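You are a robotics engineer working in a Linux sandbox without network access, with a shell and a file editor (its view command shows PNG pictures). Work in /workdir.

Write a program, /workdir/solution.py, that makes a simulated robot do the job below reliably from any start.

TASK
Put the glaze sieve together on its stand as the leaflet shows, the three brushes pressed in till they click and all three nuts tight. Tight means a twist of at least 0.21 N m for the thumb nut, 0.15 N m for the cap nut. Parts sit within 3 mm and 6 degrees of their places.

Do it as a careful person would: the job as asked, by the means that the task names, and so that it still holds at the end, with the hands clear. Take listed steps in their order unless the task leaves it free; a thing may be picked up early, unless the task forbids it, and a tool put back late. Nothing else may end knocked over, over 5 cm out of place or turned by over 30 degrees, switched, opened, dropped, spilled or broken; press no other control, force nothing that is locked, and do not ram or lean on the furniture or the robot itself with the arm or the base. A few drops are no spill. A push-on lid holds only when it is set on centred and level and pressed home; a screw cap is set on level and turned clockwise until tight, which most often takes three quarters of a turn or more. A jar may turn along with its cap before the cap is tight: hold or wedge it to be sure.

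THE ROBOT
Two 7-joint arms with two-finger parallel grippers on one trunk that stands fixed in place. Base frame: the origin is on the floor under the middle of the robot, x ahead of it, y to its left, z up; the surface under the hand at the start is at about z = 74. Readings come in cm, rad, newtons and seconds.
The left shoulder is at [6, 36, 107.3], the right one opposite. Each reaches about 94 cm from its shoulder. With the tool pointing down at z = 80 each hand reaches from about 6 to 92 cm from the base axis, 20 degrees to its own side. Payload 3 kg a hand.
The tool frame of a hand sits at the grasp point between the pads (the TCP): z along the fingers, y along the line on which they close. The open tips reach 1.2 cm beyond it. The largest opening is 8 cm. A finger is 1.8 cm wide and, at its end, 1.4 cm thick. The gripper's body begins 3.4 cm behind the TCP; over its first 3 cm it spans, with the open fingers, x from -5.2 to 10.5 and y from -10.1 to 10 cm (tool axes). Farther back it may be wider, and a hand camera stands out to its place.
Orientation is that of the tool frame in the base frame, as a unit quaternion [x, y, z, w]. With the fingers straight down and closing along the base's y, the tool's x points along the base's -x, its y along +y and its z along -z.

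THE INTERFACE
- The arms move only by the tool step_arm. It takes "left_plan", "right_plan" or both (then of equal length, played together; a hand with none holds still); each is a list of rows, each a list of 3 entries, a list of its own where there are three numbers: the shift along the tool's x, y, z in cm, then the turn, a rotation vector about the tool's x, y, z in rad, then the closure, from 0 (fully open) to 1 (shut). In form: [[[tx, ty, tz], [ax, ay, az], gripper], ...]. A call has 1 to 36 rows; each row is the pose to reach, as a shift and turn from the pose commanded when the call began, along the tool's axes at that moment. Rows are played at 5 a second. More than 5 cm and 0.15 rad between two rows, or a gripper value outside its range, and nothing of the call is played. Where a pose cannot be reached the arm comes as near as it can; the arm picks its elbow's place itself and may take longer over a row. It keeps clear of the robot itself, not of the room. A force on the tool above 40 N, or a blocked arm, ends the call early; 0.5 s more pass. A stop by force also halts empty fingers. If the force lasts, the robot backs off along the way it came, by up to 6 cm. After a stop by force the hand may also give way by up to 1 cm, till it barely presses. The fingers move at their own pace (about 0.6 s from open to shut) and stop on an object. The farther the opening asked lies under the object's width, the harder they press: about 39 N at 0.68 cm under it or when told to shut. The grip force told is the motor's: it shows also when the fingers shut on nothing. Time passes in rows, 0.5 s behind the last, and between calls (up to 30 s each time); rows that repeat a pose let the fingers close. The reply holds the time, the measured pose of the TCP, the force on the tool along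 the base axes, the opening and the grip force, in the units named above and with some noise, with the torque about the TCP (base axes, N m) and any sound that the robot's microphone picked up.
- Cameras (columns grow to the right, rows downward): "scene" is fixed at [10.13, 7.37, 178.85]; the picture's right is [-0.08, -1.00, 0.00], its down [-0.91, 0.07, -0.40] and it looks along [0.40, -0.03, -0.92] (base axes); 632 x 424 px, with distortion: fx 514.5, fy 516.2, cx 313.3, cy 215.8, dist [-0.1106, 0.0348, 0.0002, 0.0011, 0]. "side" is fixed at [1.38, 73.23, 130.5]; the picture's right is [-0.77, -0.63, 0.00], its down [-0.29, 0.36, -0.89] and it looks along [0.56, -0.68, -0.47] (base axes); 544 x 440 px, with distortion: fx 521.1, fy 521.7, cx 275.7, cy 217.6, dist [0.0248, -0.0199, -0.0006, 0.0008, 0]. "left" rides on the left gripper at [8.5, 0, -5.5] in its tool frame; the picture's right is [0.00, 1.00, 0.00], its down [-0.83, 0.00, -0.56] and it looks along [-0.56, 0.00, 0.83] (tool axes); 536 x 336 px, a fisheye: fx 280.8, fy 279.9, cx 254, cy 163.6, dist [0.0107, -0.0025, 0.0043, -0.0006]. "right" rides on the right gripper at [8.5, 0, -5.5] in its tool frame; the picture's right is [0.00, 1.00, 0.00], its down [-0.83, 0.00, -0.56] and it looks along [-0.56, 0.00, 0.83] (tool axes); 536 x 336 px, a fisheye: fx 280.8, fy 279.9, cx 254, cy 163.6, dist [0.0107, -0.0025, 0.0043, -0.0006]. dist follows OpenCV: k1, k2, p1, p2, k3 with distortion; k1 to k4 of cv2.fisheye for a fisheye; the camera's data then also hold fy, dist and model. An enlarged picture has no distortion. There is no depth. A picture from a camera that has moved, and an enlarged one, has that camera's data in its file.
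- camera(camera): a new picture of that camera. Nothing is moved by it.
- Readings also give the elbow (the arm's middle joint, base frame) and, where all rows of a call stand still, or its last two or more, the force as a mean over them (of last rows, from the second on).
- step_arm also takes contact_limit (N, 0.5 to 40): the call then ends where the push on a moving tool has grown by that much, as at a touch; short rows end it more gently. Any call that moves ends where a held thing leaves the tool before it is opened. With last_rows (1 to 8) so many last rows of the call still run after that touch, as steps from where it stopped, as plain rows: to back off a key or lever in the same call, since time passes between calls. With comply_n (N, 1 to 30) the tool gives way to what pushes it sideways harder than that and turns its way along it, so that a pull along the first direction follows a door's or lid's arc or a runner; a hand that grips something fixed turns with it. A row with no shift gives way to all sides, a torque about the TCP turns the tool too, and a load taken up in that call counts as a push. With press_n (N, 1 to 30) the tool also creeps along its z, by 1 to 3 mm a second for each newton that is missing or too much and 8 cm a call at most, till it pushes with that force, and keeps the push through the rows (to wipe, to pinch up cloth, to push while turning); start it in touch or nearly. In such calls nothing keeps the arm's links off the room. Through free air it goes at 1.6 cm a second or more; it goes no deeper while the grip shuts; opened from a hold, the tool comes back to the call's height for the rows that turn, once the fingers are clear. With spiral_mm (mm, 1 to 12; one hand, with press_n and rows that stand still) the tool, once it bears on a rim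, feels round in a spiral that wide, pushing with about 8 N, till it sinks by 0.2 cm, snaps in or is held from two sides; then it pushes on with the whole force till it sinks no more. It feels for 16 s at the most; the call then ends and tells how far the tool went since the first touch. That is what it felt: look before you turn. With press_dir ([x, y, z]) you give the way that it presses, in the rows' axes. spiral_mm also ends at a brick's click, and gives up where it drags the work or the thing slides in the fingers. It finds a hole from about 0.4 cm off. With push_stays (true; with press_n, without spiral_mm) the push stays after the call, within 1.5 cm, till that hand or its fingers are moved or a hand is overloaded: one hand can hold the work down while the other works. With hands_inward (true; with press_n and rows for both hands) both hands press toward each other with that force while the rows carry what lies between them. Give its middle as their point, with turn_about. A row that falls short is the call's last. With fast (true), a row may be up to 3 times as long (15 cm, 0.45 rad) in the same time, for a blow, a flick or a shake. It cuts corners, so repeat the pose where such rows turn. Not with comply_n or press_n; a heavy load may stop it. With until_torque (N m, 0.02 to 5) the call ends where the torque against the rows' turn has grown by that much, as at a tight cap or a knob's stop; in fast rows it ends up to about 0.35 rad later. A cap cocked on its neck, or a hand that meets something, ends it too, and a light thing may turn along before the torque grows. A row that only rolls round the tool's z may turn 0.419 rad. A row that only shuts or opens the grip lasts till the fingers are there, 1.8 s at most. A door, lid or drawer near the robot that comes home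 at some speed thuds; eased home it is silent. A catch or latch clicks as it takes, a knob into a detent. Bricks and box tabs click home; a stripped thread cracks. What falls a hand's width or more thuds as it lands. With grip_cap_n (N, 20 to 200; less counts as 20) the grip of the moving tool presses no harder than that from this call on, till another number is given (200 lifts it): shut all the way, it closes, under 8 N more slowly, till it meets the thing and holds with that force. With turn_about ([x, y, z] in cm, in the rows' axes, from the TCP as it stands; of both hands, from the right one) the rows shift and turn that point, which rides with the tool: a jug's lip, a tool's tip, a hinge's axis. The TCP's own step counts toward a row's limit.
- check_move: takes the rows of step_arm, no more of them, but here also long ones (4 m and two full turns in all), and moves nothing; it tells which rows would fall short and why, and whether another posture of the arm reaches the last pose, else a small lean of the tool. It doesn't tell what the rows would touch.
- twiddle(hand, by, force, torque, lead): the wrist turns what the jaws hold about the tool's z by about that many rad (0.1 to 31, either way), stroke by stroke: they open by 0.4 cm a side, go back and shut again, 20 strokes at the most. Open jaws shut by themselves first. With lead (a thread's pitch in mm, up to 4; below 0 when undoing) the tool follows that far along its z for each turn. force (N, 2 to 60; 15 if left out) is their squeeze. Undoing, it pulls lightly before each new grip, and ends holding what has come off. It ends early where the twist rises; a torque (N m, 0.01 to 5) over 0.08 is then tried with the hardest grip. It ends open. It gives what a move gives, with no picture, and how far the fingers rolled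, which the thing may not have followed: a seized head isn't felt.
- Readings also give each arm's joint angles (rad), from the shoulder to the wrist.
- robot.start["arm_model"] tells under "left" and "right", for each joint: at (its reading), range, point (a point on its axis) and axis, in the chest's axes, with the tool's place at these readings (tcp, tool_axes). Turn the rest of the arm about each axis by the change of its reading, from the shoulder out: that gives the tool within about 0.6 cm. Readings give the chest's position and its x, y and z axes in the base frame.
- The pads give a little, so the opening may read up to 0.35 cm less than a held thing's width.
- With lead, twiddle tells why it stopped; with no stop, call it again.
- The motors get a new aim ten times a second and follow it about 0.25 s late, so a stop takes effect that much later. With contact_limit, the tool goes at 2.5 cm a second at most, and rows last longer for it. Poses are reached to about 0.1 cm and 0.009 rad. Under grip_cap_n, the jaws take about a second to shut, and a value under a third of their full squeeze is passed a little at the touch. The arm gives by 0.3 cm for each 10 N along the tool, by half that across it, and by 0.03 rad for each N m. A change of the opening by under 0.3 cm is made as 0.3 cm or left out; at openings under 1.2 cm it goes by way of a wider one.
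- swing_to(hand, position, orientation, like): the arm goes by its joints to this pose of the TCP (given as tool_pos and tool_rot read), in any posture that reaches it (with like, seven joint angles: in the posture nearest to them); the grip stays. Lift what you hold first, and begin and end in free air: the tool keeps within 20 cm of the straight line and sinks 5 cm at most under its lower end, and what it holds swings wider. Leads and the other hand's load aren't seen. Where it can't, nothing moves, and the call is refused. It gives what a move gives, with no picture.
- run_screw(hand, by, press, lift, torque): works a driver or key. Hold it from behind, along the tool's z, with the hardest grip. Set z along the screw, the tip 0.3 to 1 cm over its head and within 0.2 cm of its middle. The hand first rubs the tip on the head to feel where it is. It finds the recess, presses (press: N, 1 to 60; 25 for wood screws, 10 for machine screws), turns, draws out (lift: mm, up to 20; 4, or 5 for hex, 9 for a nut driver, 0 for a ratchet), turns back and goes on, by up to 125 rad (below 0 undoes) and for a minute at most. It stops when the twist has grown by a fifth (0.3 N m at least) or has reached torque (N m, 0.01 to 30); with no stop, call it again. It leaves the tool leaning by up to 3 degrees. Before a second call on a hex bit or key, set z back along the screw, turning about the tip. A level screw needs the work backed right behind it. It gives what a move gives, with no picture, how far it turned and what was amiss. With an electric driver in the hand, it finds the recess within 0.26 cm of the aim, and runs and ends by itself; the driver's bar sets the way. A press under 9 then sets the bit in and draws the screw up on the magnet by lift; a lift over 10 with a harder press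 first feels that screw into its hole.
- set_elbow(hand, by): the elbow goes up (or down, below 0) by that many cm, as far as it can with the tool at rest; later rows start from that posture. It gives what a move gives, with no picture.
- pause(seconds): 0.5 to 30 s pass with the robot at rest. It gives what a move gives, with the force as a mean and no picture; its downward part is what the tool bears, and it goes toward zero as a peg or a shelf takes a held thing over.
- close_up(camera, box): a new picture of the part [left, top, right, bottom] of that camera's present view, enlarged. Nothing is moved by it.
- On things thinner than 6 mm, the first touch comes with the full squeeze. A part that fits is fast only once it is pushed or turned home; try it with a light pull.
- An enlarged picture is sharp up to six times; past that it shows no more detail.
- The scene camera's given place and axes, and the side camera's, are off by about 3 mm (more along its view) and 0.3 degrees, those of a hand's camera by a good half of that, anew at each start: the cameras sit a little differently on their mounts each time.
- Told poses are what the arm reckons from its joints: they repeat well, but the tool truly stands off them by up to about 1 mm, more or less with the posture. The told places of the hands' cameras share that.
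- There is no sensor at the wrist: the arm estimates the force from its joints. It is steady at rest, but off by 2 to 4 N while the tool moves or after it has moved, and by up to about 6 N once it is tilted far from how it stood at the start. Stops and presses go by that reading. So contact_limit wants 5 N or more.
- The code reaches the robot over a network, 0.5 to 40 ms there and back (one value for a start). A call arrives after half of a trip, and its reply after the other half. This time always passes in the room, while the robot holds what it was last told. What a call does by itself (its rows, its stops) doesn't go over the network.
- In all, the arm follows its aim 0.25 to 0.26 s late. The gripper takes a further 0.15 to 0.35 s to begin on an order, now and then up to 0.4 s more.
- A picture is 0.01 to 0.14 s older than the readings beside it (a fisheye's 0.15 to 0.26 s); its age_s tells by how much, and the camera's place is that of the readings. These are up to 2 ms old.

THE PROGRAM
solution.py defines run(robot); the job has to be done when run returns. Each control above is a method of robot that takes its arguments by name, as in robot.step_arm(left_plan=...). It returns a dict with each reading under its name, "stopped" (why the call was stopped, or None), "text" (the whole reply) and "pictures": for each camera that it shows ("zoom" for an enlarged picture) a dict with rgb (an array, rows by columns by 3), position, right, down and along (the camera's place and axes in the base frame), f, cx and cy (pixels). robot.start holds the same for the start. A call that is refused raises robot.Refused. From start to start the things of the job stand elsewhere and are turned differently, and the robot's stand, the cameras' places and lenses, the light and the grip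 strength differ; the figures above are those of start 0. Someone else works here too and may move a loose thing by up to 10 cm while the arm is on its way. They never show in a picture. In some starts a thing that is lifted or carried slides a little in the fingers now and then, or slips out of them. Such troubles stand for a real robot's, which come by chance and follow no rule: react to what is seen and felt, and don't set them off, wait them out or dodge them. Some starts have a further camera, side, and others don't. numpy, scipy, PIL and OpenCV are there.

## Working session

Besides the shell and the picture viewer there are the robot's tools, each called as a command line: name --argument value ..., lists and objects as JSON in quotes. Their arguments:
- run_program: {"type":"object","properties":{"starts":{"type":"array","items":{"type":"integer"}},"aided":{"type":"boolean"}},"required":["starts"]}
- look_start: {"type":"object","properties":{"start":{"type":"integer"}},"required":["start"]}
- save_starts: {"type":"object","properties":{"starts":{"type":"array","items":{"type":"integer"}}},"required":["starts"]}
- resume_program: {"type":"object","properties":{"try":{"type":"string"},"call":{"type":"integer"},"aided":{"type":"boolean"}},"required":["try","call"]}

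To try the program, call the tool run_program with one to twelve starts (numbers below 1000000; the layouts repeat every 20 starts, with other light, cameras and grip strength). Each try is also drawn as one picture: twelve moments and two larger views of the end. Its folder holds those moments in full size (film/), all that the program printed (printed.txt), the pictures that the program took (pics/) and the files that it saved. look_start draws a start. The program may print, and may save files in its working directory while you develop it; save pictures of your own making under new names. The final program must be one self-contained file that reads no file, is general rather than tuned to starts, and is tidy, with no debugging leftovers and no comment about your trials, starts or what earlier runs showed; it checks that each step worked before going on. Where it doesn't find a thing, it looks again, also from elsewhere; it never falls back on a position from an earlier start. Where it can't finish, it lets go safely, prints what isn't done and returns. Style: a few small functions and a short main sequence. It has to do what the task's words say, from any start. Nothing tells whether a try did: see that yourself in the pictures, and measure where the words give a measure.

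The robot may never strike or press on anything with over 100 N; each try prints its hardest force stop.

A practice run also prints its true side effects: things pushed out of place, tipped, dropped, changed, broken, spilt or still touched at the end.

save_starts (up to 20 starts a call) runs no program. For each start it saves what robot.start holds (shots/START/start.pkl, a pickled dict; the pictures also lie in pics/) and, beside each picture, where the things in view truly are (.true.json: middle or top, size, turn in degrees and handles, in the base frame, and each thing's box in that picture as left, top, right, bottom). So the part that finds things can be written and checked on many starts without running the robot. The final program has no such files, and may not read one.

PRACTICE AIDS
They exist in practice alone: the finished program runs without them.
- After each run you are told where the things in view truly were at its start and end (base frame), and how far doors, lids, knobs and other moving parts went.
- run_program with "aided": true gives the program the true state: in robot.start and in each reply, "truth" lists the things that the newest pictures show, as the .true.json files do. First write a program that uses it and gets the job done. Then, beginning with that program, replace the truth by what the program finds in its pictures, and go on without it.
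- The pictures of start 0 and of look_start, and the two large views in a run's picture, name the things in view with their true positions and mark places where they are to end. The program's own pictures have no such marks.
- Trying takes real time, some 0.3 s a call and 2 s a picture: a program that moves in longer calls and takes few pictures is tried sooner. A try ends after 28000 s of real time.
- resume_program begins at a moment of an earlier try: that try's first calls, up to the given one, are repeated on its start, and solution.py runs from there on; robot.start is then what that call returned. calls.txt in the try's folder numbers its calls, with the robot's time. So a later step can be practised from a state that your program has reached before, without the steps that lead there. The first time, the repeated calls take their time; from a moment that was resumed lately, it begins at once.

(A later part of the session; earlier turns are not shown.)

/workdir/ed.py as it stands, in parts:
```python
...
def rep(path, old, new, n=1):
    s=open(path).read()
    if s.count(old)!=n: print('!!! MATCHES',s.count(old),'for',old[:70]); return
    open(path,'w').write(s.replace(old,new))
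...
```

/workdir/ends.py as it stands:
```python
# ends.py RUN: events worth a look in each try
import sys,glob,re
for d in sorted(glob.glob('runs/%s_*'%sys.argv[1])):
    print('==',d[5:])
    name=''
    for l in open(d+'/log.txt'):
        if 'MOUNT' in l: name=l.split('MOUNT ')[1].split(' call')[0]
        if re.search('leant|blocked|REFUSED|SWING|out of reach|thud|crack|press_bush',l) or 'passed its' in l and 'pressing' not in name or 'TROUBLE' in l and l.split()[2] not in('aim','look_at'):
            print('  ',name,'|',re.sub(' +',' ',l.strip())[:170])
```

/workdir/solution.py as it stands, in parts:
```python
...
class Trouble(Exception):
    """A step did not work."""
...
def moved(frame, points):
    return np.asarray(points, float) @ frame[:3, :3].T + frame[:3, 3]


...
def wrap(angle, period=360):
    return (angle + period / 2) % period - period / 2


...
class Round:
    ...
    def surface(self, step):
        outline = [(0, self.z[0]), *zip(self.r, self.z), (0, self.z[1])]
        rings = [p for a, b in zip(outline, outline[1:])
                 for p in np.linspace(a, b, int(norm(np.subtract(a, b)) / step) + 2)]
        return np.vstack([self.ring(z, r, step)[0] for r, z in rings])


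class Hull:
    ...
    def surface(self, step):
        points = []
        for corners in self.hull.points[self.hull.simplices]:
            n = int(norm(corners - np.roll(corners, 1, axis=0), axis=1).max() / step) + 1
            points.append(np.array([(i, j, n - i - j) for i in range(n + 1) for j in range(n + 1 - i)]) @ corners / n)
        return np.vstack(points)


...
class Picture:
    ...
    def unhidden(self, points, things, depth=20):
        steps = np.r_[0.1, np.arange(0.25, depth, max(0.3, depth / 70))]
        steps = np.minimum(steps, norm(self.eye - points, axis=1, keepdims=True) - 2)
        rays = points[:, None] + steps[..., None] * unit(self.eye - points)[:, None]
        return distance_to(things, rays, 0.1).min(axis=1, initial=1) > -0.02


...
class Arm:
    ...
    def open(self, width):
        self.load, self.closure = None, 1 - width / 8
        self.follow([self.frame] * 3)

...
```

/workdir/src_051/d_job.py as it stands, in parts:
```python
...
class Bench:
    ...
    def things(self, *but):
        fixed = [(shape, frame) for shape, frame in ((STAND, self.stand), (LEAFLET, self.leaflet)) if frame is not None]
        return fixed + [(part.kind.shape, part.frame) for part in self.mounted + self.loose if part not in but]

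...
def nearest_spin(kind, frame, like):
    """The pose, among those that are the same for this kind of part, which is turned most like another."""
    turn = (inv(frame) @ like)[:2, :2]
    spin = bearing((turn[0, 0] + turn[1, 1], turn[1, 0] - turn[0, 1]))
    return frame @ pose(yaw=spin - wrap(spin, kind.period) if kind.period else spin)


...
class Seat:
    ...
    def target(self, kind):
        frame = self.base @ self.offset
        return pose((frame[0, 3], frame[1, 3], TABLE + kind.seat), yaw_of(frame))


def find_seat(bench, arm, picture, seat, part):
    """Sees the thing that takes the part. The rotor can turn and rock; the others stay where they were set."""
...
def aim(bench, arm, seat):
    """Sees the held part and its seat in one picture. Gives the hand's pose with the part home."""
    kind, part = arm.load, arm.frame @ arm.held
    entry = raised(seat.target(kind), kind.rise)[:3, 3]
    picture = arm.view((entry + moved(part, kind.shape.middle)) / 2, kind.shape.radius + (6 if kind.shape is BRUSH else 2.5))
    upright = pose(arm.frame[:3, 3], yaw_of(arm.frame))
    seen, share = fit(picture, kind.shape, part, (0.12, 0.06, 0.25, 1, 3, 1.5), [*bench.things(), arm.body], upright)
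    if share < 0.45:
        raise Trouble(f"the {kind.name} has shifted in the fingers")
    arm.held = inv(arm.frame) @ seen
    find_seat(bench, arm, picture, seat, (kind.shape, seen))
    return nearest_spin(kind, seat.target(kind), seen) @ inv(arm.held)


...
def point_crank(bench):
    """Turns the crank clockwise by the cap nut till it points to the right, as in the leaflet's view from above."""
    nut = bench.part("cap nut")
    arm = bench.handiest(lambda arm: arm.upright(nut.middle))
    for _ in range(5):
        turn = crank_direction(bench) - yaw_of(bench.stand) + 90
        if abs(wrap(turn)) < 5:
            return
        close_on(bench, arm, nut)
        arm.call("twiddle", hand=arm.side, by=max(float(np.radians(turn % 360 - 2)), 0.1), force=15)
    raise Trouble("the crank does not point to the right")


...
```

```bash
cd /workdir && cat > /tmp/e1.py <<'EOF'
from ed import *
rep(D, '''    if share < 0.45:
        raise Trouble(f"the {kind.name} has shifted in the fingers")
    arm.held = inv(arm.frame) @ seen
    find_seat(bench, arm, picture, seat, (kind.shape, seen))
    return nearest_spin(kind, seat.target(kind), seen) @ inv(arm.held)
''', '''    if share > 0.45:
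        part, arm.held = seen, inv(arm.frame) @ seen
    elif picture.unhidden(moved(part, kind.shape.surface(kind.shape.radius / 3)), bench.things()).mean() > 0.5:
        raise Trouble(f"the {kind.name} has shifted in the fingers")
    find_seat(bench, arm, picture, seat, (kind.shape, part))
    return nearest_spin(kind, seat.target(kind), part) @ inv(arm.held)
''', 1)
rep(D, "        if abs(wrap(turn)) < 5:\n", "        if abs(wrap(turn - 2)) < 3.5:\n", 1)
EOF
PYTHONPATH=. python3 /tmp/e1.py && diff src/d_job.py src_051/d_job.py; cat build.sh; ./build.sh && python3 -c "import ast;ast.parse(open('solution.py').read())" && wc -l solution.py && tail -20 solution.py && python3 ends.py 051 | tail -30
```

```text
439,441c439
<     if share > 0.45:
<         part, arm.held = seen, inv(arm.frame) @ seen
<     elif picture.unhidden(moved(part, kind.shape.surface(kind.shape.radius / 3)), bench.things()).mean() > 0.5:
---
>     if share < 0.45:
443,444c441,443
<     find_seat(bench, arm, picture, seat, (kind.shape, part))
<     return nearest_spin(kind, seat.target(kind), part) @ inv(arm.held)
---
>     arm.held = inv(arm.frame) @ seen
>     find_seat(bench, arm, picture, seat, (kind.shape, seen))
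>     return nearest_spin(kind, seat.target(kind), seen) @ inv(arm.held)
714c713
<         if abs(wrap(turn - 2)) < 3.5:
---
>         if abs(wrap(turn)) < 5:
#!/bin/sh
# ./build.sh dev -> with logging hooks (log.txt, pNNN.jpg, fits.pkl in the run folder); ./build.sh -> final
cd /workdir; cat src/a_geo.py src/b_vision.py src/c_arm.py src/d_job.py > solution.py
[ "$1" = dev ] && cat hooks.py $2 >> solution.py
python3 -m py_compile solution.py
1592 solution.py
            return step(bench)
        except Trouble as trouble:
            print(f"{trouble}; looking again")
        free_hands(bench)
        bench.survey(thorough)
    step(bench)


def run(robot):
    bench, to_do = Bench(robot), list(STEPS)
    try:
        get_ready(bench)
        while to_do:
            attempt(bench, to_do[0][1])
            to_do.pop(0)
        print("The sieve is together.")
    except (Trouble, robot.Refused) as trouble:
        print(f"Stopped: {trouble}. Not done: {', '.join(map(first, to_do))}.")
    with suppress(Trouble, robot.Refused):
        free_hands(bench)
== 051_start801
   left thumb nut | 730 577 step_arm 381 left {} [40.55, 8.76, 85.54] F [3.0, -0.1, -0.6] w 0.0 ['heard: thud', 'stopped in row 5 (left hand): the held thing left the tool; the commanded pos
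   left thumb nut | 730 577 set_in TROUBLE the thumb nut slipped out of the fingers
   crank | 1170 1122 set_in TROUBLE the crank slipped out of the fingers
== 051_start805
== 051_start806
== 051_start808
== 051_start809
== 051_start811
   brush 3 | 519 390 set_in TROUBLE the brush slipped out of the fingers
== 051_start812
== 051_start813
== 051_start817
== 051_start818
   bush | 789 661 step_arm 424 right {'contact_limit': 10} [68.01, 1.18, 89.71] F [-1.9, 2.8, 1.1] w 2.9 ['stopped in row 1 (right hand): the force on the tool passed its limit at 
== 051_start819
   brush 3 | 509 333 set_in TROUBLE the brush has shifted in the fingers
   brush 3 | 617 418 set_in TROUBLE the brush has shifted in the fingers
   crank | 1358 1263 step_arm 627 right {} [51.85, -8.19, 93.28] F [0.8, -1.4, 1.0] w 0.0 ['heard: thud', 'stopped in row 15 (right hand): the held thing left the tool; the commande
   crank | 1358 1263 set_in TROUBLE the crank slipped out of the fingers
== 051_start831
```

run_program --starts '[900,902,903,904,907,910,914,915,916,925,931,939]'

```text
start 900: the program ran to its end; ended at 1494 s after 691 calls; force stops 0; side effects: none; picture: runs/052_start900/film.png
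truly, at the start (base frame, cm): mesh screen middle [35.0, 27.4, 75.8], turned 96.0 degrees; brush rotor middle [45.6, -13.3, 78.9], turned -34.0 degrees; sieve hopper middle [54.1, 33.9, 77.0], turned -86.0 degrees; sieve bridge middle [73.4, -25.5, 74.6], turned 150.0 degrees; brass bush middle [50.0, -30.1, 75.1], turned 29.0 degrees; sieve crank middle [68.9, 4.3, 76.3], turned -108.0 degrees; sieve brush middle [62.5, 11.1, 75.7], turned -116.0 degrees; sieve brush middle [65.8, -7.3, 75.7], turned -179.0 degrees; sieve brush middle [57.0, -12.2, 75.7], turned 117.0 degrees; thumb nut middle [59.9, 21.5, 74.7], turned -22.0 degrees; thumb nut middle [38.2, 9.0, 74.7], turned -146.0 degrees; cap nut middle [36.2, 2.5, 74.9], turned -9.0 degrees; catch bowl middle [50.6, 8.0, 76.3], turned 6.0 degrees
truly, at the end (base frame, cm): mesh screen middle [50.5, 8.0, 82.2], turned 30.0 degrees; brush rotor middle [51.4, 8.1, 87.1], turned -88.0 degrees; sieve hopper middle [50.6, 8.0, 84.0], turned -107.0 degrees; sieve bridge middle [50.6, 8.0, 87.6], turned -84.0 degrees; brass bush middle [50.6, 8.0, 88.2], turned 20.0 degrees; sieve crank middle [50.9, 5.5, 91.9], turned -83.0 degrees; sieve brush middle [53.8, 8.2, 82.6], turned -122.0 degrees; sieve brush middle [49.0, 5.1, 82.6], turned 6.0 degrees; sieve brush middle [48.8, 10.8, 82.7], turned 174.0 degrees; thumb nut middle [49.6, 17.6, 89.0], turned 20.0 degrees; thumb nut middle [51.7, -1.6, 89.0], turned -175.0 degrees; cap nut middle [50.5, 8.0, 91.7], turned 8.0 degrees
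the screen slipped out of the fingers; looking again
The sieve is together.

start 902: the program ran to its end; ended at 1502 s after 655 calls; force stops 2, the hardest at 40 N; side effects: none; picture: runs/052_start902/film.png
truly, at the start (base frame, cm): mesh screen middle [39.9, 26.7, 75.8], turned -170.0 degrees; brush rotor middle [43.0, -15.5, 78.9], turned -30.0 degrees; sieve hopper middle [60.2, 35.0, 77.0], turned -56.0 degrees; sieve bridge middle [70.0, -23.9, 74.6], turned -88.0 degrees; brass bush middle [58.6, -13.0, 75.1], turned -155.0 degrees; sieve crank middle [51.4, -35.2, 76.3], turned 98.0 degrees; sieve brush middle [81.4, -28.3, 75.7], turned -111.0 degrees; sieve brush middle [75.6, -15.1, 75.7], turned 36.0 degrees; sieve brush middle [79.8, -22.2, 75.7], turned -157.0 degrees; thumb nut middle [72.9, 1.0, 74.7], turned -166.0 degrees; thumb nut middle [62.9, -20.3, 74.7], turned -136.0 degrees; cap nut middle [45.3, 5.1, 74.9], turned 92.0 degrees; catch bowl middle [57.5, 2.6, 76.3], turned 2.0 degrees; leaflet middle [89.9, 4.3, 87.3], turned -86.0 degrees
truly, at the end (base frame, cm): mesh screen middle [57.4, 2.6, 82.2], turned -164.0 degrees; brush rotor middle [58.2, 2.6, 87.1], turned -90.0 degrees; sieve hopper middle [57.5, 2.6, 84.0], turned -91.0 degrees; sieve bridge middle [57.4, 2.6, 87.6], turned -88.0 degrees; brass bush middle [57.4, 2.6, 88.3], turned -104.0 degrees; sieve crank middle [57.6, 0.1, 91.9], turned -85.0 degrees; sieve brush middle [55.8, -0.2, 82.6], turned -31.0 degrees; sieve brush middle [60.7, 2.6, 82.7], turned -154.0 degrees; sieve brush middle [55.8, 5.5, 82.6], turned 131.0 degrees; thumb nut middle [57.1, 12.3, 89.0], turned 2.0 degrees; thumb nut middle [57.9, -7.1, 89.0], turned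 -141.0 degrees; cap nut middle [57.4, 2.6, 91.7], turned -156.0 degrees
the fingers missed the brush; looking again
The sieve is together.

start 903: the program ran to its end; ended at 359 s after 227 calls; force stops 1, the hardest at 45 N; side effects: none; picture: runs/052_start903/film.png
truly, at the start (base frame, cm): mesh screen middle [47.4, 21.7, 75.8], turned 177.0 degrees; brush rotor middle [35.3, -29.8, 78.9], turned -66.0 degrees; sieve hopper middle [64.8, 14.8, 77.0], turned -106.0 degrees; sieve bridge middle [49.6, -39.6, 74.6], turned -92.0 degrees; brass bush middle [41.5, -41.8, 75.1], turned 61.0 degrees; sieve crank middle [62.7, -19.7, 76.3], turned 52.0 degrees; sieve brush middle [41.9, -3.9, 75.7], turned 15.0 degrees; sieve brush middle [37.0, -8.4, 75.7], turned 79.0 degrees; sieve brush middle [58.7, -32.1, 75.7], turned -149.0 degrees; thumb nut middle [67.0, -10.0, 74.7], turned 107.0 degrees; thumb nut middle [43.2, 4.7, 74.7], turned 90.0 degrees; cap nut middle [31.8, -0.1, 74.9], turned -104.0 degrees; leaflet middle [84.6, -10.3, 87.3], turned -95.0 degrees; catch bowl middle [52.6, -5.3, 76.3], turned -6.0 degrees
truly, at the end (base frame, cm): mesh screen middle [52.6, -5.4, 82.2], turned 170.0 degrees; brush rotor middle [35.7, -21.0, 78.9], turned 71.0 degrees; sieve hopper middle [64.8, 14.8, 77.0], turned -106.0 degrees; sieve bridge middle [49.6, -39.6, 74.6], turned -92.0 degrees; brass bush middle [41.5, -41.8, 75.1], turned 61.0 degrees; sieve crank middle [62.7, -19.7, 76.3], turned 52.0 degrees; sieve brush middle [41.9, -3.9, 75.7], turned 15.0 degrees; sieve brush middle [37.0, -8.4, 75.7], turned 79.0 degrees; sieve brush middle [58.7, -32.1, 75.7], turned -149.0 degrees; thumb nut middle [67.0, -10.0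, 74.7], turned 107.0 degrees; thumb nut middle [43.2, 4.7, 74.7], turned 90.0 degrees; cap nut middle [31.8, -0.1, 74.9], turned -104.0 degrees
the rotor has shifted in the fingers; looking again
the rotor has shifted in the fingers; looking again
Stopped: the rotor can't be put down. Not done: rotor, brush 1, pressing brush 1 in, brush 2, pressing brush 2 in, brush 3, pressing brush 3 in, hopper, bridge, bush, pressing the bush in, left thumb nut, tightening the left thumb nut, right thumb nut, tightening the right thumb nut, crank, cap nut, tightening the cap nut, turning the crank to the right.

start 904: the program ran to its end; ended at 1419 s after 608 calls; force stops 0; side effects: none; picture: runs/052_start904/film.png
truly, at the start (base frame, cm): mesh screen middle [63.2, 14.9, 75.8], turned 180.0 degrees; brush rotor middle [61.3, -38.4, 78.9], turned -45.0 degrees; sieve hopper middle [79.4, 4.9, 77.0], turned -104.0 degrees; sieve bridge middle [73.9, -40.4, 74.6], turned -87.0 degrees; brass bush middle [45.7, -51.1, 75.1], turned 153.0 degrees; sieve crank middle [46.7, -5.9, 76.3], turned -96.0 degrees; sieve brush middle [45.2, -22.5, 75.7], turned 6.0 degrees; sieve brush middle [53.1, -21.2, 75.7], turned 98.0 degrees; sieve brush middle [79.1, -23.8, 75.7], turned 178.0 degrees; thumb nut middle [74.0, -22.1, 74.7], turned -140.0 degrees; thumb nut middle [81.6, -8.0, 74.7], turned -87.0 degrees; cap nut middle [49.0, 12.1, 74.9], turned -9.0 degrees
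truly, at the end (base frame, cm): mesh screen middle [63.9, -13.4, 82.2], turned -175.0 degrees; brush rotor middle [64.8, -13.6, 87.1], turned -104.0 degrees; sieve hopper middle [63.8, -13.4, 84.0], turned -102.0 degrees; sieve bridge middle [63.9, -13.5, 87.6], turned -102.0 degrees; brass bush middle [64.0, -13.5, 88.1], turned -147.0 degrees; sieve crank middle [63.6, -15.9, 91.9], turned -99.0 degrees; sieve brush middle [63.1, -10.2, 82.6], turned 53.0 degrees; sieve brush middle [67.1, -14.2, 82.6], turned 76.0 degrees; sieve brush middle [61.6, -15.8, 82.6], turned 81.0 degrees; thumb nut middle [61.7, -22.9, 89.0], turned 134.0 degrees; thumb nut middle [65.9, -3.9, 89.0], turned -175.0 degrees; cap nut middle [64.0, -13.4, 91.7], turned -67.0 degrees
The sieve is together.

start 907: the program ran to its end; ended at 1529 s after 658 calls; force stops 0; side effects: none; picture: runs/052_start907/film.png
truly, at the start (base frame, cm): mesh screen middle [38.6, 37.7, 75.8], turned 13.0 degrees; brush rotor middle [43.6, -11.4, 78.9], turned -125.0 degrees; sieve hopper middle [56.8, 35.4, 77.0], turned -95.0 degrees; sieve bridge middle [53.6, -14.3, 74.6], turned -96.0 degrees; brass bush middle [39.2, -25.9, 75.1], turned -158.0 degrees; sieve crank middle [68.8, -19.2, 76.3], turned -177.0 degrees; sieve brush middle [30.6, -25.4, 75.7], turned 155.0 degrees; sieve brush middle [42.1, 2.2, 75.7], turned 151.0 degrees; sieve brush middle [69.0, -11.9, 75.7], turned -54.0 degrees; thumb nut middle [61.5, -2.0, 74.7], turned 43.0 degrees; thumb nut middle [60.5, 5.2, 74.7], turned 128.0 degrees; cap nut middle [65.1, 22.6, 74.9], turned -103.0 degrees; leaflet middle [78.1, 14.9, 87.3], turned -90.0 degrees; catch bowl middle [50.7, 12.3, 76.3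], turned -1.0 degrees
truly, at the end (base frame, cm): mesh screen middle [50.7, 12.4, 82.2], turned -4.0 degrees; brush rotor middle [51.5, 12.3, 87.1], turned -95.0 degrees; sieve hopper middle [50.6, 12.4, 84.0], turned -124.0 degrees; sieve bridge middle [50.6, 12.4, 87.6], turned -91.0 degrees; brass bush middle [50.6, 12.4, 88.1], turned -136.0 degrees; sieve crank middle [50.6, 9.9, 91.9], turned -90.0 degrees; sieve brush middle [53.9, 12.1, 82.6], turned 17.0 degrees; sieve brush middle [49.3, 15.4, 82.6], turned 36.0 degrees; sieve brush middle [48.7, 9.7, 82.6], turned 0.0 degrees; thumb nut middle [50.8, 22.0, 89.0], turned 150.0 degrees; thumb nut middle [50.5, 2.6, 89.0], turned 157.0 degrees; cap nut middle [50.7, 12.4, 91.7], turned 166.0 degrees
The sieve is together.

start 910: the program ran to its end; ended at 1443 s after 624 calls; force stops 0; side effects: none; picture: runs/052_start910/film.png
truly, at the start (base frame, cm): mesh screen middle [49.1, 31.5, 75.8], turned -13.0 degrees; brush rotor middle [39.4, -20.0, 78.9], turned 61.0 degrees; sieve hopper middle [67.1, 18.9, 77.0], turned -16.0 degrees; sieve bridge middle [61.4, -20.9, 74.6], turned -180.0 degrees; brass bush middle [47.3, -26.6, 75.1], turned 155.0 degrees; sieve crank middle [72.9, -38.3, 76.3], turned -152.0 degrees; sieve brush middle [48.7, -32.1, 75.7], turned -120.0 degrees; sieve brush middle [72.4, -1.8, 75.7], turned -143.0 degrees; sieve brush middle [62.8, -38.3, 75.7], turned 79.0 degrees; thumb nut middle [44.0, 8.4, 74.7], turned 161.0 degrees; thumb nut middle [43.2, 1.0, 74.7], turned 123.0 degrees; cap nut middle [68.8, 4.2, 74.9], turned -27.0 degrees; catch bowl middle [57.4, -2.3, 76.3], turned -11.0 degrees; leaflet middle [90.6, -2.0, 87.3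], turned -99.0 degrees
truly, at the end (base frame, cm): mesh screen middle [57.4, -2.3, 82.2], turned -36.0 degrees; brush rotor middle [58.2, -2.5, 87.1], turned -105.0 degrees; sieve hopper middle [57.3, -2.3, 84.0], turned -15.0 degrees; sieve bridge middle [57.5, -2.3, 87.6], turned 79.0 degrees; brass bush middle [57.4, -2.3, 88.2], turned 175.0 degrees; sieve crank middle [57.0, -4.7, 91.9], turned -100.0 degrees; sieve brush middle [60.6, -3.1, 82.6], turned 165.0 degrees; sieve brush middle [55.1, -4.6, 82.6], turned 142.0 degrees; sieve brush middle [56.6, 0.9, 82.6], turned 145.0 degrees; thumb nut middle [59.1, 7.2, 89.0], turned 174.0 degrees; thumb nut middle [55.6, -11.9, 89.0], turned -173.0 degrees; cap nut middle [57.4, -2.3, 91.7], turned 68.0 degrees
The sieve is together.

start 914: the program ran to its end; ended at 1475 s after 657 calls; force stops 0; side effects: none; picture: runs/052_start914/film.png
truly, at the start (base frame, cm): mesh screen middle [44.5, 14.5, 75.8], turned -178.0 degrees; brush rotor middle [59.9, -35.8, 78.9], turned -89.0 degrees; sieve hopper middle [66.1, 24.3, 77.0], turned -72.0 degrees; sieve bridge middle [68.3, -14.7, 74.6], turned -87.0 degrees; brass bush middle [41.8, -22.0, 75.1], turned 135.0 degrees; sieve crank middle [43.9, -39.0, 76.3], turned -46.0 degrees; sieve brush middle [41.6, -16.2, 75.7], turned 31.0 degrees; sieve brush middle [68.8, -31.0, 75.7], turned 61.0 degrees; sieve brush middle [41.1, -28.0, 75.7], turned 112.0 degrees; thumb nut middle [59.1, 10.1, 74.7], turned 8.0 degrees; thumb nut middle [32.5, -28.1, 74.7], turned 67.0 degrees; cap nut middle [34.1, -15.4, 74.9], turned 8.0 degrees; catch bowl middle [54.9, -9.2, 76.3], turned -9.0 degrees
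truly, at the end (base frame, cm): mesh screen middle [54.9, -9.3, 82.2], turned -177.0 degrees; brush rotor middle [55.6, -9.5, 87.1], turned -103.0 degrees; sieve hopper middle [54.8, -9.2, 84.0], turned -139.0 degrees; sieve bridge middle [54.9, -9.2, 87.6], turned 81.0 degrees; brass bush middle [54.8, -9.2, 88.2], turned 154.0 degrees; sieve crank middle [54.5, -11.8, 91.9], turned -98.0 degrees; sieve brush middle [58.1, -10.0, 82.6], turned -2.0 degrees; sieve brush middle [52.6, -11.7, 82.6], turned -104.0 degrees; sieve brush middle [53.9, -6.1, 82.6], turned -180.0 degrees; thumb nut middle [56.4, 0.4, 89.0], turned -51.0 degrees; thumb nut middle [53.3, -18.8, 89.0], turned 43.0 degrees; cap nut middle [54.8, -9.3, 91.7], turned 135.0 degrees
the cap nut does not go in; looking again
The sieve is together.

start 915: the program ran to its end; ended at 1380 s after 596 calls; force stops 0; side effects: none; picture: runs/052_start915/film.png
truly, at the start (base frame, cm): mesh screen middle [43.0, 28.6, 75.8], turned 159.0 degrees; brush rotor middle [38.4, -10.7, 78.9], turned 177.0 degrees; sieve hopper middle [63.3, 36.3, 77.0], turned 163.0 degrees; sieve bridge middle [60.8, -28.5, 74.6], turned 97.0 degrees; brass bush middle [26.4, -10.5, 75.1], turned 21.0 degrees; sieve crank middle [36.6, -32.2, 76.3], turned -66.0 degrees; sieve brush middle [59.8, 10.4, 75.7], turned 178.0 degrees; sieve brush middle [38.1, -18.3, 75.7], turned 76.0 degrees; sieve brush middle [52.9, -34.8, 75.7], turned 75.0 degrees; thumb nut middle [67.1, 6.7, 74.7], turned -101.0 degrees; thumb nut middle [61.3, -7.0, 74.7], turned 1.0 degrees; cap nut middle [39.6, 5.2, 74.9], turned -119.0 degrees; catch bowl middle [51.8, -0.1, 76.3], turned -4.0 degrees; leaflet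 middle [82.2, -10.6, 87.3], turned -100.0 degrees
truly, at the end (base frame, cm): mesh screen middle [51.9, -0.1, 82.2], turned 152.0 degrees; brush rotor middle [52.7, -0.2, 87.1], turned -96.0 degrees; sieve hopper middle [51.8, -0.1, 84.0], turned 91.0 degrees; sieve bridge middle [51.8, -0.1, 87.6], turned 86.0 degrees; brass bush middle [51.8, -0.1, 88.2], turned 78.0 degrees; sieve crank middle [51.8, -2.6, 91.9], turned -91.0 degrees; sieve brush middle [50.6, 3.0, 82.6], turned -106.0 degrees; sieve brush middle [49.9, -2.7, 82.6], turned -118.0 degrees; sieve brush middle [55.2, -0.4, 82.6], turned 17.0 degrees; thumb nut middle [52.5, 9.6, 89.0], turned -39.0 degrees; thumb nut middle [51.2, -9.8, 89.0], turned -67.0 degrees; cap nut middle [51.9, -0.1, 91.7], turned -121.0 degrees
The sieve is together.

start 916: the program ran to its end; ended at 1412 s after 602 calls; force stops 0; side effects: none; picture: runs/052_start916/film.png
truly, at the start (base frame, cm): mesh screen middle [36.8, 13.1, 75.8], turned 1.0 degrees; brush rotor middle [33.0, -23.1, 78.9], turned 126.0 degrees; sieve hopper middle [57.1, 23.2, 77.0], turned 9.0 degrees; sieve bridge middle [67.4, -14.8, 74.6], turned 86.0 degrees; brass bush middle [56.1, -24.9, 75.1], turned -145.0 degrees; sieve crank middle [63.0, -33.8, 76.3], turned 60.0 degrees; sieve brush middle [57.4, -18.4, 75.7], turned -10.0 degrees; sieve brush middle [43.9, -41.6, 75.7], turned -79.0 degrees; sieve brush middle [43.0, -25.5, 75.7], turned 127.0 degrees; thumb nut middle [67.6, 3.3, 74.7], turned 141.0 degrees; thumb nut middle [32.0, 2.7, 74.7], turned -166.0 degrees; cap nut middle [48.6, -19.9, 74.9], turned -1.0 degrees; catch bowl middle [51.3, -3.1, 76.3], turned -6.0 degrees
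truly, at the end (base frame, cm): mesh screen middle [51.2, -3.2, 82.2], turned 14.0 degrees; brush rotor middle [52.1, -3.3, 87.1], turned -99.0 degrees; sieve hopper middle [51.3, -3.2, 84.0], turned -45.0 degrees; sieve bridge middle [51.4, -3.2, 87.6], turned 84.0 degrees; brass bush middle [51.3, -3.2, 88.2], turned -112.0 degrees; sieve crank middle [51.1, -5.7, 91.9], turned -94.0 degrees; sieve brush middle [49.2, -5.7, 82.6], turned 113.0 degrees; sieve brush middle [50.1, -0.1, 82.6], turned 23.0 degrees; sieve brush middle [54.5, -3.7, 82.6], turned 60.0 degrees; thumb nut middle [52.3, 6.5, 89.0], turned -130.0 degrees; thumb nut middle [50.3, -12.8, 89.0], turned -176.0 degrees; cap nut middle [51.3, -3.2, 91.7], turned 66.0 degrees
The sieve is together.

start 925: the program ran to its end; ended at 1501 s after 682 calls; force stops 0; side effects: none; picture: runs/052_start925/film.png
truly, at the start (base frame, cm): mesh screen middle [51.7, 46.2, 75.8], turned -114.0 degrees; brush rotor middle [55.0, -12.0, 78.9], turned -59.0 degrees; sieve hopper middle [72.7, 34.9, 77.0], turned 111.0 degrees; sieve bridge middle [70.8, -29.8, 74.6], turned 143.0 degrees; brass bush middle [54.2, -22.2, 75.1], turned 115.0 degrees; sieve crank middle [78.2, 10.4, 76.3], turned 97.0 degrees; sieve brush middle [58.6, -2.2, 75.7], turned -8.0 degrees; sieve brush middle [48.2, 8.5, 75.7], turned -162.0 degrees; sieve brush middle [76.4, 1.7, 75.7], turned 42.0 degrees; thumb nut middle [53.6, 24.4, 74.7], turned -163.0 degrees; thumb nut middle [48.0, 25.4, 74.7], turned 31.0 degrees; cap nut middle [82.3, -8.3, 74.9], turned -55.0 degrees; catch bowl middle [66.7, 12.1, 76.3], turned 2.0 degrees
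truly, at the end (base frame, cm): mesh screen middle [66.8, 12.0, 82.2], turned -141.0 degrees; brush rotor middle [67.6, 12.0, 87.1], turned -90.0 degrees; sieve hopper middle [66.8, 12.1, 84.0], turned 136.0 degrees; sieve bridge middle [66.8, 12.0, 87.6], turned -88.0 degrees; brass bush middle [66.8, 12.0, 88.2], turned 96.0 degrees; sieve crank middle [67.0, 9.5, 91.9], turned -85.0 degrees; sieve brush middle [70.1, 12.0, 82.6], turned 99.0 degrees; sieve brush middle [65.2, 14.9, 82.6], turned 47.0 degrees; sieve brush middle [65.1, 9.2, 82.6], turned 97.0 degrees; thumb nut middle [66.4, 21.8, 89.0], turned 123.0 degrees; thumb nut middle [67.1, 2.4, 89.0], turned -6.0 degrees; cap nut middle [66.8, 12.0, 91.7], turned -78.0 degrees
the thumb nut slipped out of the fingers; looking again
The sieve is together.

start 931: the program ran to its end; ended at 1640 s after 726 calls; force stops 1, the hardest at 40 N; side effects: none; picture: runs/052_start931/film.png
truly, at the start (base frame, cm): mesh screen middle [48.5, 24.3, 75.8], turned -4.0 degrees; brush rotor middle [54.7, -33.2, 78.9], turned 140.0 degrees; sieve hopper middle [65.3, 28.7, 77.0], turned 99.0 degrees; sieve bridge middle [73.0, -24.2, 74.6], turned -53.0 degrees; brass bush middle [86.4, -18.4, 75.1], turned -94.0 degrees; sieve crank middle [52.4, -12.9, 76.3], turned -116.0 degrees; sieve brush middle [79.9, 18.5, 75.7], turned -163.0 degrees; sieve brush middle [53.3, 5.9, 75.7], turned -151.0 degrees; sieve brush middle [56.2, -21.0, 75.7], turned 47.0 degrees; thumb nut middle [42.3, 10.9, 74.7], turned -9.0 degrees; thumb nut middle [53.1, -1.5, 74.7], turned -179.0 degrees; cap nut middle [70.9, -8.6, 74.9], turned -55.0 degrees; catch bowl middle [63.0, 7.1, 76.3],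 turned 9.0 degrees
truly, at the end (base frame, cm): mesh screen middle [63.0, 7.2, 82.2], turned 6.0 degrees; brush rotor middle [63.8, 7.3, 87.1], turned -84.0 degrees; sieve hopper middle [63.0, 7.2, 84.0], turned 132.0 degrees; sieve bridge middle [63.0, 7.1, 87.6], turned 99.0 degrees; brass bush middle [63.0, 7.1, 88.1], turned -124.0 degrees; sieve crank middle [63.5, 4.7, 91.9], turned -79.0 degrees; sieve brush middle [66.3, 7.5, 82.6], turned 42.0 degrees; sieve brush middle [61.6, 4.2, 82.6], turned -83.0 degrees; sieve brush middle [61.1, 9.9, 82.6], turned 99.0 degrees; thumb nut middle [64.6, -2.5, 89.0], turned -13.0 degrees; thumb nut middle [61.5, 16.7, 89.0], turned 150.0 degrees; cap nut middle [63.0, 7.2, 91.7], turned 61.0 degrees
the bridge slipped out of the fingers; looking again
The sieve is together.

start 939: the program ran to its end; ended at 1519 s after 682 calls; force stops 0; side effects: none; picture: runs/052_start939/film.png
truly, at the start (base frame, cm): mesh screen middle [45.5, 38.0, 75.8], turned -159.0 degrees; brush rotor middle [42.6, -32.4, 78.9], turned 173.0 degrees; sieve hopper middle [64.6, 28.4, 77.0], turned 66.0 degrees; sieve bridge middle [56.2, -34.8, 74.6], turned 87.0 degrees; brass bush middle [48.7, -14.2, 75.1], turned -137.0 degrees; sieve crank middle [43.8, -1.5, 76.3], turned 107.0 degrees; sieve brush middle [54.2, -8.3, 75.7], turned -50.0 degrees; sieve brush middle [79.7, -19.2, 75.7], turned -26.0 degrees; sieve brush middle [46.1, -24.2, 75.7], turned 86.0 degrees; thumb nut middle [42.2, -10.5, 74.7], turned -172.0 degrees; thumb nut middle [38.0, 9.9, 74.7], turned -161.0 degrees; cap nut middle [35.6, -10.5, 74.9], turned -138.0 degrees; leaflet middle [87.7, 8.2, 87.3], turned -98.0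 degrees; catch bowl middle [55.4, 5.3, 76.3], turned -4.0 degrees
truly, at the end (base frame, cm): mesh screen middle [55.3, 5.3, 82.2], turned 176.0 degrees; brush rotor middle [56.1, 5.2, 87.1], turned -99.0 degrees; sieve hopper middle [55.4, 5.2, 84.0], turned 73.0 degrees; sieve bridge middle [55.3, 5.3, 87.6], turned 86.0 degrees; brass bush middle [55.3, 5.3, 88.2], turned -110.0 degrees; sieve crank middle [55.1, 2.8, 91.9], turned -94.0 degrees; sieve brush middle [53.2, 2.8, 82.6], turned -66.0 degrees; sieve brush middle [58.5, 4.8, 82.6], turned 126.0 degrees; sieve brush middle [54.1, 8.4, 82.6], turned 158.0 degrees; thumb nut middle [56.0, 15.0, 89.0], turned 177.0 degrees; thumb nut middle [54.8, -4.4, 89.0], turned 107.0 degrees; cap nut middle [55.3, 5.3, 91.7], turned -122.0 degrees
the thumb nut slipped out of the fingers; looking again
The sieve is together.
```

View /workdir/runs/052_start903/film.png

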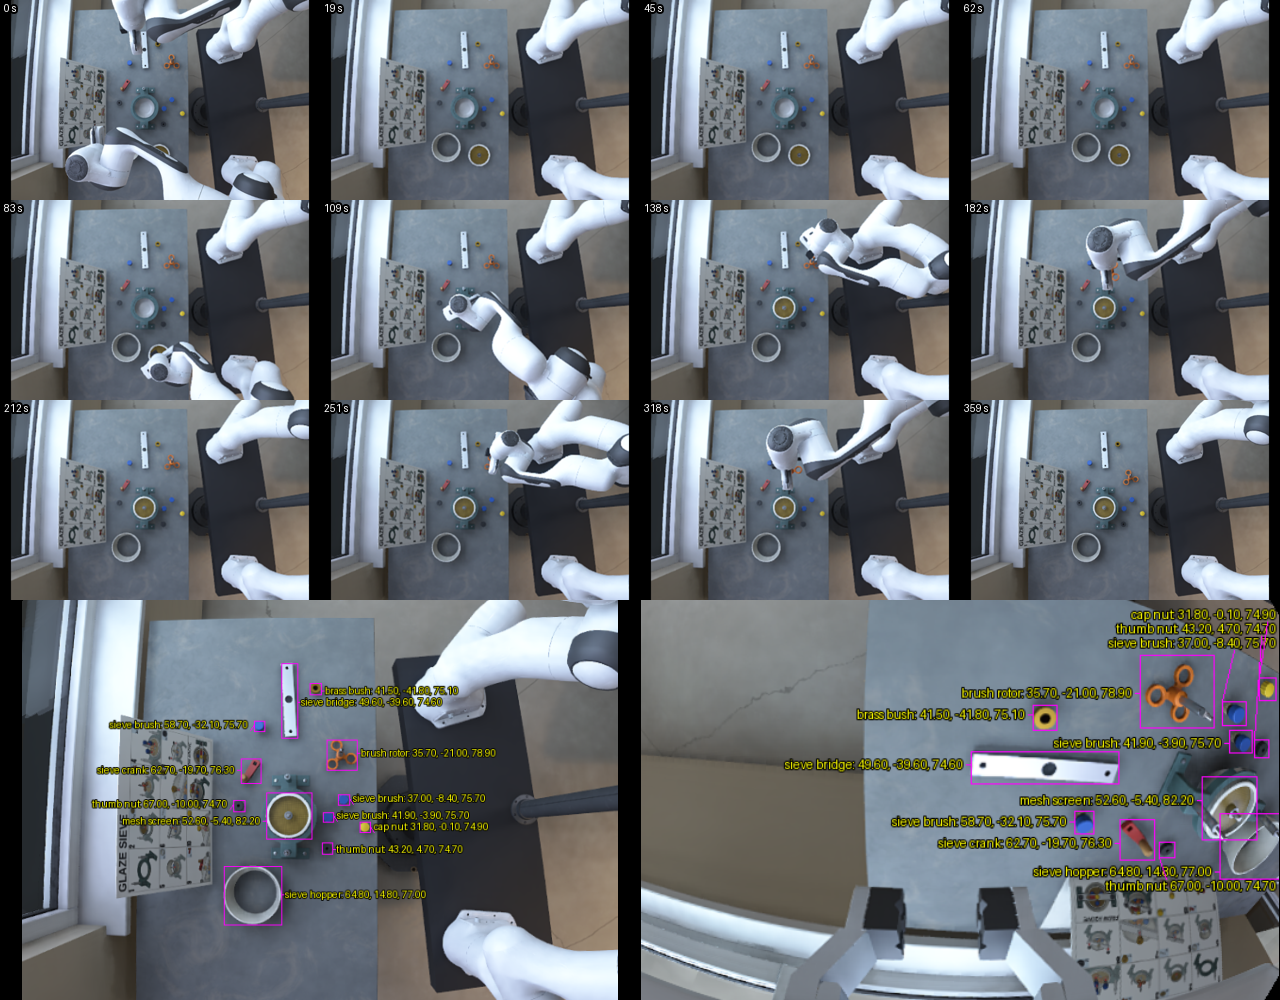

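```bash
cd /workdir && cp -r src src_052 && ls runs/052_start903 runs/052_start903/pics | head -120 && sed -n 95,230p runs/052_start903/calls.txt | cut -c1-200
```

```text
runs/052_start903:
calls.txt
film
film.png
pics
printed.txt
solution.py

runs/052_start903/pics:
000_left.json
000_left.png
000_right.json
000_right.png
000_scene.json
000_scene.png
000_side.json
000_side.png
001_left.json
001_left.png
002_right.json
002_right.png
009_scene.json
009_scene.png
010_zoom.json
010_zoom.png
012_zoom.json
012_zoom.png
013_zoom.json
013_zoom.png
014_scene.json
014_scene.png
015_zoom.json
015_zoom.png
016_zoom.json
016_zoom.png
017_zoom.json
017_zoom.png
021_zoom.json
021_zoom.png
024_zoom.json
024_zoom.png
030_zoom.json
030_zoom.png
034_scene.json
034_scene.png
035_zoom.json
035_zoom.png
036_zoom.json
036_zoom.png
037_zoom.json
037_zoom.png
039_zoom.json
039_zoom.png
040_zoom.json
040_zoom.png
041_zoom.json
041_zoom.png
042_zoom.json
042_zoom.png
043_zoom.json
043_zoom.png
044_zoom.json
044_zoom.png
045_zoom.json
045_zoom.png
046_zoom.json
046_zoom.png
047_zoom.json
047_zoom.png
048_zoom.json
048_zoom.png
049_zoom.json
049_zoom.png
050_zoom.json
050_zoom.png
052_zoom.json
052_zoom.png
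053_zoom.json
053_zoom.png
054_zoom.json
054_zoom.png
055_zoom.json
055_zoom.png
056_zoom.json
056_zoom.png
057_zoom.json
057_zoom.png
058_zoom.json
058_zoom.png
059_zoom.json
059_zoom.png
060_zoom.json
060_zoom.png
061_zoom.json
061_zoom.png
062_zoom.json
062_zoom.png
063_zoom.json
063_zoom.png
064_zoom.json
064_zoom.png
066_zoom.json
066_zoom.png
067_zoom.json
067_zoom.png
068_zoom.json
068_zoom.png
069_zoom.json
069_zoom.png
070_zoom.json
070_zoom.png
071_zoom.json
071_zoom.png
072_zoom.json
072_zoom.png
082_zoom.json
082_zoom.png
094_zoom.json
094_zoom.png
097_zoom.json
95 128.5 s check_move
96 130.4 s step_arm
97 131.2 s step_arm
98 137.8 s step_arm
99 138.7 s set_elbow
100 139.4 s step_arm
101 140.8 s step_arm
102 141.8 s pause
103 141.8 s close_up
104 144.1 s step_arm
105 146.4 s step_arm
106 147.2 s step_arm
107 147.9 s step_arm
108 149.6 s step_arm
109 150.8 s step_arm
110 152.6 s set_elbow
111 158.8 s step_arm
112 160.5 s set_elbow
113 161.2 s step_arm
114 162.6 s step_arm
115 163.6 s pause
116 163.6 s close_up
117 164.9 s step_arm
118 172.1 s step_arm
119 173.8 s set_elbow
120 174.5 s step_arm
121 175.9 s step_arm
122 179.3 s step_arm
123 182.1 s swing_to
124 182.8 s step_arm
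125 189.3 s step_arm
126 190.9 s step_arm
127 192.6 s step_arm
128 193.4 s step_arm
129 194.2 s set_elbow
130 198.9 s step_arm
131 201.1 s set_elbow
132 201.2 s camera
133 208.6 s close_up
134 209.1 s close_up
135 209.5 s close_up
136 210.7 s close_up
137 211.3 s close_up
138 211.4 s close_up
139 211.5 s close_up
140 211.7 s close_up
141 212.2 s close_up
142 212.4 s close_up
143 212.6 s close_up
144 212.9 s close_up
145 217.4 s close_up
146 217.7 s close_up
147 218.5 s close_up
148 218.8 s close_up
149 219.8 s close_up
150 220.7 s close_up
151 220.8 s close_up
152 221.5 s close_up
153 222.3 s close_up
154 222.7 s close_up
155 223.1 s close_up
156 223.7 s close_up
157 224.1 s close_up
158 227.4 s close_up
159 228.2 s close_up
160 229.0 s close_up
161 229.7 s close_up
162 230.2 s close_up
163 230.6 s close_up
164 231.0 s close_up
165 231.4 s close_up
166 237.3 s check_move
167 238.6 s step_arm
168 239.4 s step_arm
169 244.2 s step_arm
170 245.5 s set_elbow
171 246.2 s step_arm
172 247.5 s step_arm
173 248.6 s pause
174 248.6 s close_up
175 251.0 s step_arm
176 253.3 s step_arm
177 255.0 s step_arm
178 256.2 s step_arm
179 257.7 s set_elbow
180 263.9 s step_arm
181 265.7 s set_elbow
182 266.4 s step_arm
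183 267.8 s step_arm
184 268.8 s pause
185 268.8 s close_up
186 270.1 s step_arm
187 276.0 s step_arm
188 276.7 s step_arm
189 278.1 s step_arm
190 278.9 s step_arm
191 282.0 s swing_to
192 282.8 s step_arm
193 289.4 s step_arm
194 290.1 s step_arm
195 291.4 s step_arm
196 292.2 s step_arm
197 295.4 s swing_to
198 296.1 s step_arm
199 302.1 s step_arm
200 302.8 s step_arm
201 304.7 s step_arm
202 305.7 s step_arm
203 309.2 s step_arm
204 310.1 s set_elbow
205 310.8 s step_arm
206 312.2 s step_arm
207 315.6 s step_arm
208 318.1 s swing_to
209 318.8 s step_arm
210 326.7 s step_arm
211 327.9 s set_elbow
212 328.6 s step_arm
213 330.1 s step_arm
214 333.5 s step_arm
215 336.0 s swing_to
216 336.8 s step_arm
217 342.7 s step_arm
218 343.4 s step_arm
219 345.0 s step_arm
220 346.1 s step_arm
221 347.6 s step_arm
222 349.8 s step_arm
223 350.8 s pause
224 350.8 s close_up
225 352.8 s step_arm
226 353.6 s step_arm
227 358.7 s step_arm
```

```bash
cd /workdir && ls runs/052_start903/pics/*.png | tail -45 | xargs -n1 basename | tr '\n' ' '; cat mont.py | head -30; cat hooks.py; cat lg; cat vf.py
```

```text
071_zoom.png 072_zoom.png 082_zoom.png 094_zoom.png 097_zoom.png 105_zoom.png 120_zoom.png 135_zoom.png 154_scene.png 155_zoom.png 156_zoom.png 157_zoom.png 158_zoom.png 159_zoom.png 160_zoom.png 161_zoom.png 162_zoom.png 163_zoom.png 165_zoom.png 166_zoom.png 167_zoom.png 168_zoom.png 169_zoom.png 170_zoom.png 171_zoom.png 172_zoom.png 173_zoom.png 174_zoom.png 175_zoom.png 176_zoom.png 177_zoom.png 178_zoom.png 179_zoom.png 181_zoom.png 182_zoom.png 183_zoom.png 184_zoom.png 185_zoom.png 186_zoom.png 187_zoom.png 188_zoom.png 189_zoom.png 199_zoom.png 212_zoom.png 255_zoom.png import sys
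from PIL import Image, ImageDraw
def mont(files, out, cols=2, scale=1.0, labels=None):
    ims=[Image.open(f).convert('RGB') if isinstance(f,str) else Image.fromarray(f) for f in files]
    if scale!=1: ims=[i.resize((int(i.width*scale),int(i.height*scale)),Image.LANCZOS) for i in ims]
    w=max(i.width for i in ims);h=max(i.height for i in ims)
    rows=(len(ims)+cols-1)//cols
    M=Image.new('RGB',(w*cols,h*rows))
    d=ImageDraw.Draw(M)
    for k,i in enumerate(ims):
        M.paste(i,((k%cols)*w,(k//cols)*h))
        t = labels[k] if labels else (files[k][-28:] if isinstance(files[k],str) else str(k))
        d.text(((k%cols)*w+2,(k//cols)*h+2),t,fill=(255,255,0))
    M.save(out)
if __name__=='__main__':
    mont(sys.argv[4:],sys.argv[1],int(sys.argv[2]),float(sys.argv[3]))


# ======== development hooks (not part of the final program)
import time as _t, pickle as _p, os as _os, traceback as _tb
np.set_printoptions(precision=2,suppress=True,linewidth=200)
_log=open('log.txt','w'); _T0=_t.time(); _N=[0]; _G={'depth':0}
def L(*a): print('%4d %4d'%(_t.time()-_T0,_G.get('sim',0)),*a,file=_log,flush=True)
def _f(F): return '%s y%.1f t%.1f'%(F[:3,3],wrap(yaw_of(F)),tilt_of(F))
_NAMES={id(v):k for k,v in list(globals().items()) if isinstance(v,Shape)}
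_TN={'mesh screen':'SCREEN','brush rotor':'ROTOR','sieve hopper':'HOPPER','sieve bridge':'BRIDGE','brass bush':'BUSH','sieve crank':'CRANK','sieve brush':'BRUSH','thumb nut':'NUT','cap nut':'CAP'}
_fit=fit
def fit(picture,shape,frame,spread,others=(),pivot=None):
    G,s=_fit(picture,shape,frame,spread,others,pivot); n=_NAMES.get(id(shape),'pads'); who=[s.name for s in _tb.extract_stack()[:-1] if s.name not in('<genexpr>','best_fit')][-1]
    if not hasattr(picture,'n'):
        _N[0]+=1; picture.n=_N[0]; cv2.imwrite('p%03d.jpg'%picture.n,np.uint8(picture.rgb.clip(0,255))[...,::-1],[1,93])
    with open('fits.pkl','ab') as f: _p.dump(dict(n=picture.n,data={k:v for k,v in picture.data.items() if k!='rgb'},eye=picture.eye,axes=picture.axes,shape=n,frame=frame,spread=spread,pivot=pivot,out=G,share=s,who=who,truth=_G.get('truth'),
        others=[(_NAMES.get(id(a)) or float(2*a.solids[3].hull.points[:,1].min()),b) for a,b in others]),f)
    if who not in('fit_leaning','readings_of','read_rotor','<listcomp>'):
        m=moved(G,shape.middle); tr=[t for t in _G.get('truth') or [] if _TN.get(t['name'])==n]; tr=min(tr,key=lambda t:norm(t['centre']-m)) if tr else None
        L('   fit',who,'p%03d'%picture.n,n,'%.2f'%s,_f(G),'d',G[:3,3]-frame[:3,3],'ERR %s y%d t%d'%(m-tr['centre'],tr['yaw'],tr['tilt']) if tr else '')
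    return G,s
def _wrap(name,show):
    f=globals()[name]
    def g(*a,**k):
        try: r=f(*a,**k)
        except Trouble as e: L(name,'TROUBLE',e); raise
        L(name,show(r,*a)); return r
    globals()[name]=g
_wrap('recognise',lambda r,p,kind,c,reach,*a:'p%03d %s r%d %.2f %s'%(getattr(p,'n',0),kind.name,reach,r[0],_f(r[1]) if r[1] is not None else c[:3,3]))
_wrap('in_reach',lambda r,b,pl:'%s %d %s'%(_tb.extract_stack()[-3].name,len(pl),r and '%s %.1f %s %s %s'%(r.part.kind.name,r.cost,r.arm.side,r.arm.coordinates(r.pick).round(),r.arm.coordinates(r.place).round())))
for _n in ('set_in','leave_seated','look_at','pick_up','stand_down','press_brush','crank_direction','slide','turn_to_helper','tighten','get_ready','free_hands'): _wrap(_n,lambda r,*a:'ok %.2f'%r if isinstance(r,float) else 'ok')
_wrap('aim',lambda r,b,arm,*a:'goal %s held %s'%(arm.coordinates(r),arm.held[:3,3]))
_wrap('press_bush',lambda r,b:[a.frame[2,3]-4 for a in b.arms])
_wrap('read_rotor',lambda r,b,*a:_f(b.part('rotor').frame))
_attempt=attempt
def attempt(bench,step):
    L('=== MOUNT',next(n for n,s in STEPS if s is step),'call',_G['calls']); _G['bench']=bench; return _attempt(bench,step)
class _Robot:
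    def __init__(s,r): s.r=r; s.start=r.start; s.Refused=r.Refused; _G['calls']=0
    def __getattr__(s,name):
        def f(**k):
            _G['calls']+=1
            try: r=getattr(s.r,name)(**k)
            except s.r.Refused as e: L('REFUSED',name,e); raise
            _G['sim']=r.get('time_s',_G.get('sim',0))
            if name in('camera','close_up'): _G['truth']=r.get('truth')
            h=k.get('hand') or ('left' if 'left_plan' in k else 'right')
            if name=='step_arm':
                with open('joints.pkl','ab') as jf: _p.dump((h,r[h+'_tool_pos'],r[h+'_tool_rot'],r[h+'_joint angles'],r[h+'_elbow']),jf)
            extra=[l.replace("out of reach, approached as far as the arm can","out of reach").replace("(1 is at the shoulder)","")[:150] for l in r['text'].split('\n') if not l.startswith(('left_','right_','chest','time_s','stops so far','left joints','right joints','hardest press'))]
            if name=='swing_to': L('SWING',h,r[h+'_tool_pos'])
            elif name=='set_elbow': L('  elbow',h,r[h+'_tool_pos'],np.array(r[h+'_joint angles'][:3]))
            elif name=='check_move':
                if 'short' in r['text']: L('  check',r['text'][:150])
            elif name in('step_arm','twiddle','pause') and (extra or k.get('press_n') or k.get('contact_limit',12)!=12):
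                L(' ',name,_G['calls'],h,{a:b for a,b in k.items() if a in('contact_limit','press_n','by')},r[h+'_tool_pos'],'F',r[h+'_ft_force'],'w',r[h+'_width'],extra)
            return r
        return f
_run=run
def run(robot):
    _run(_Robot(robot)); print('real %d s'%(_t.time()-_T0))
#!/bin/sh
# lg RUN START [pattern-from] [n]: brief log
f=runs/$1_start$2/log.txt
awk -v p="$3" 'p==""||$0~p{on=1} on' $f | grep -v ' r3 \|fit_leaning\|readings_of' | sed "s/the force on the tool changed by as much as was asked.*/CONTACT/; s/stopped in //; s/contact_limit/cl/; s/array//g; s/  */ /g; s/ hand would fall short//" | cut -c1-${W:-170} | head -${4:-60}
# vf.py RUN START n n n ... : overlay best fit of each picture -> v/a.png  (n+'r' = raw)
from lib import *
E=runfits(sys.argv[1],sys.argv[2]); ims=[]; lab=[]
for a in sys.argv[3:]:
    es=[e for e in E if e['n']==int(a.rstrip('r'))]; best={}
    for e in es:
        if e['shape'] not in best or e['share']>best[e['shape']]['share']: best[e['shape']]=e
    ims.append(draw(picof(es[0]),[] if a[-1]=='r' else [(globals()[e['shape']],e['out']) for e in best.values() if e['shape']!='pads'],s=1)); lab.append(a+' '+' '.join('%s %.2f'%(e['shape'],e['share']) for e in best.values()))
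n=len(ims); sheet(ims,min(n,4),'v/a.png',min(560,1280//min(n,4)),lab)
```

```bash
cd /workdir && P=runs/052_start903/pics; python3 mont.py v/a.png 3 0.8 $P/120_zoom.png $P/135_zoom.png $P/154_scene.png $P/199_zoom.png $P/212_zoom.png $P/255_zoom.png; cat $P/135_zoom.json; cat $P/212_zoom.json
```

```text
{"position": [48.6, -13.83, 96.71], "right": [-0.899, 0.4379, 0.0044], "down": [0.3174, 0.6446, 0.6956], "along": [0.3017, 0.6267, -0.7184], "f": 257.8, "cx": 268.2, "cy": 259.9, "age_s": 0.204}{"position": [57.96, -13.02, 96.65], "right": [-0.8274, -0.5616, 0.0003], "down": [-0.4022, 0.5928, 0.6977], "along": [-0.392, 0.5772, -0.7164], "f": 253.7, "cx": 249.2, "cy": 259.7, "age_s": 0.201}
```

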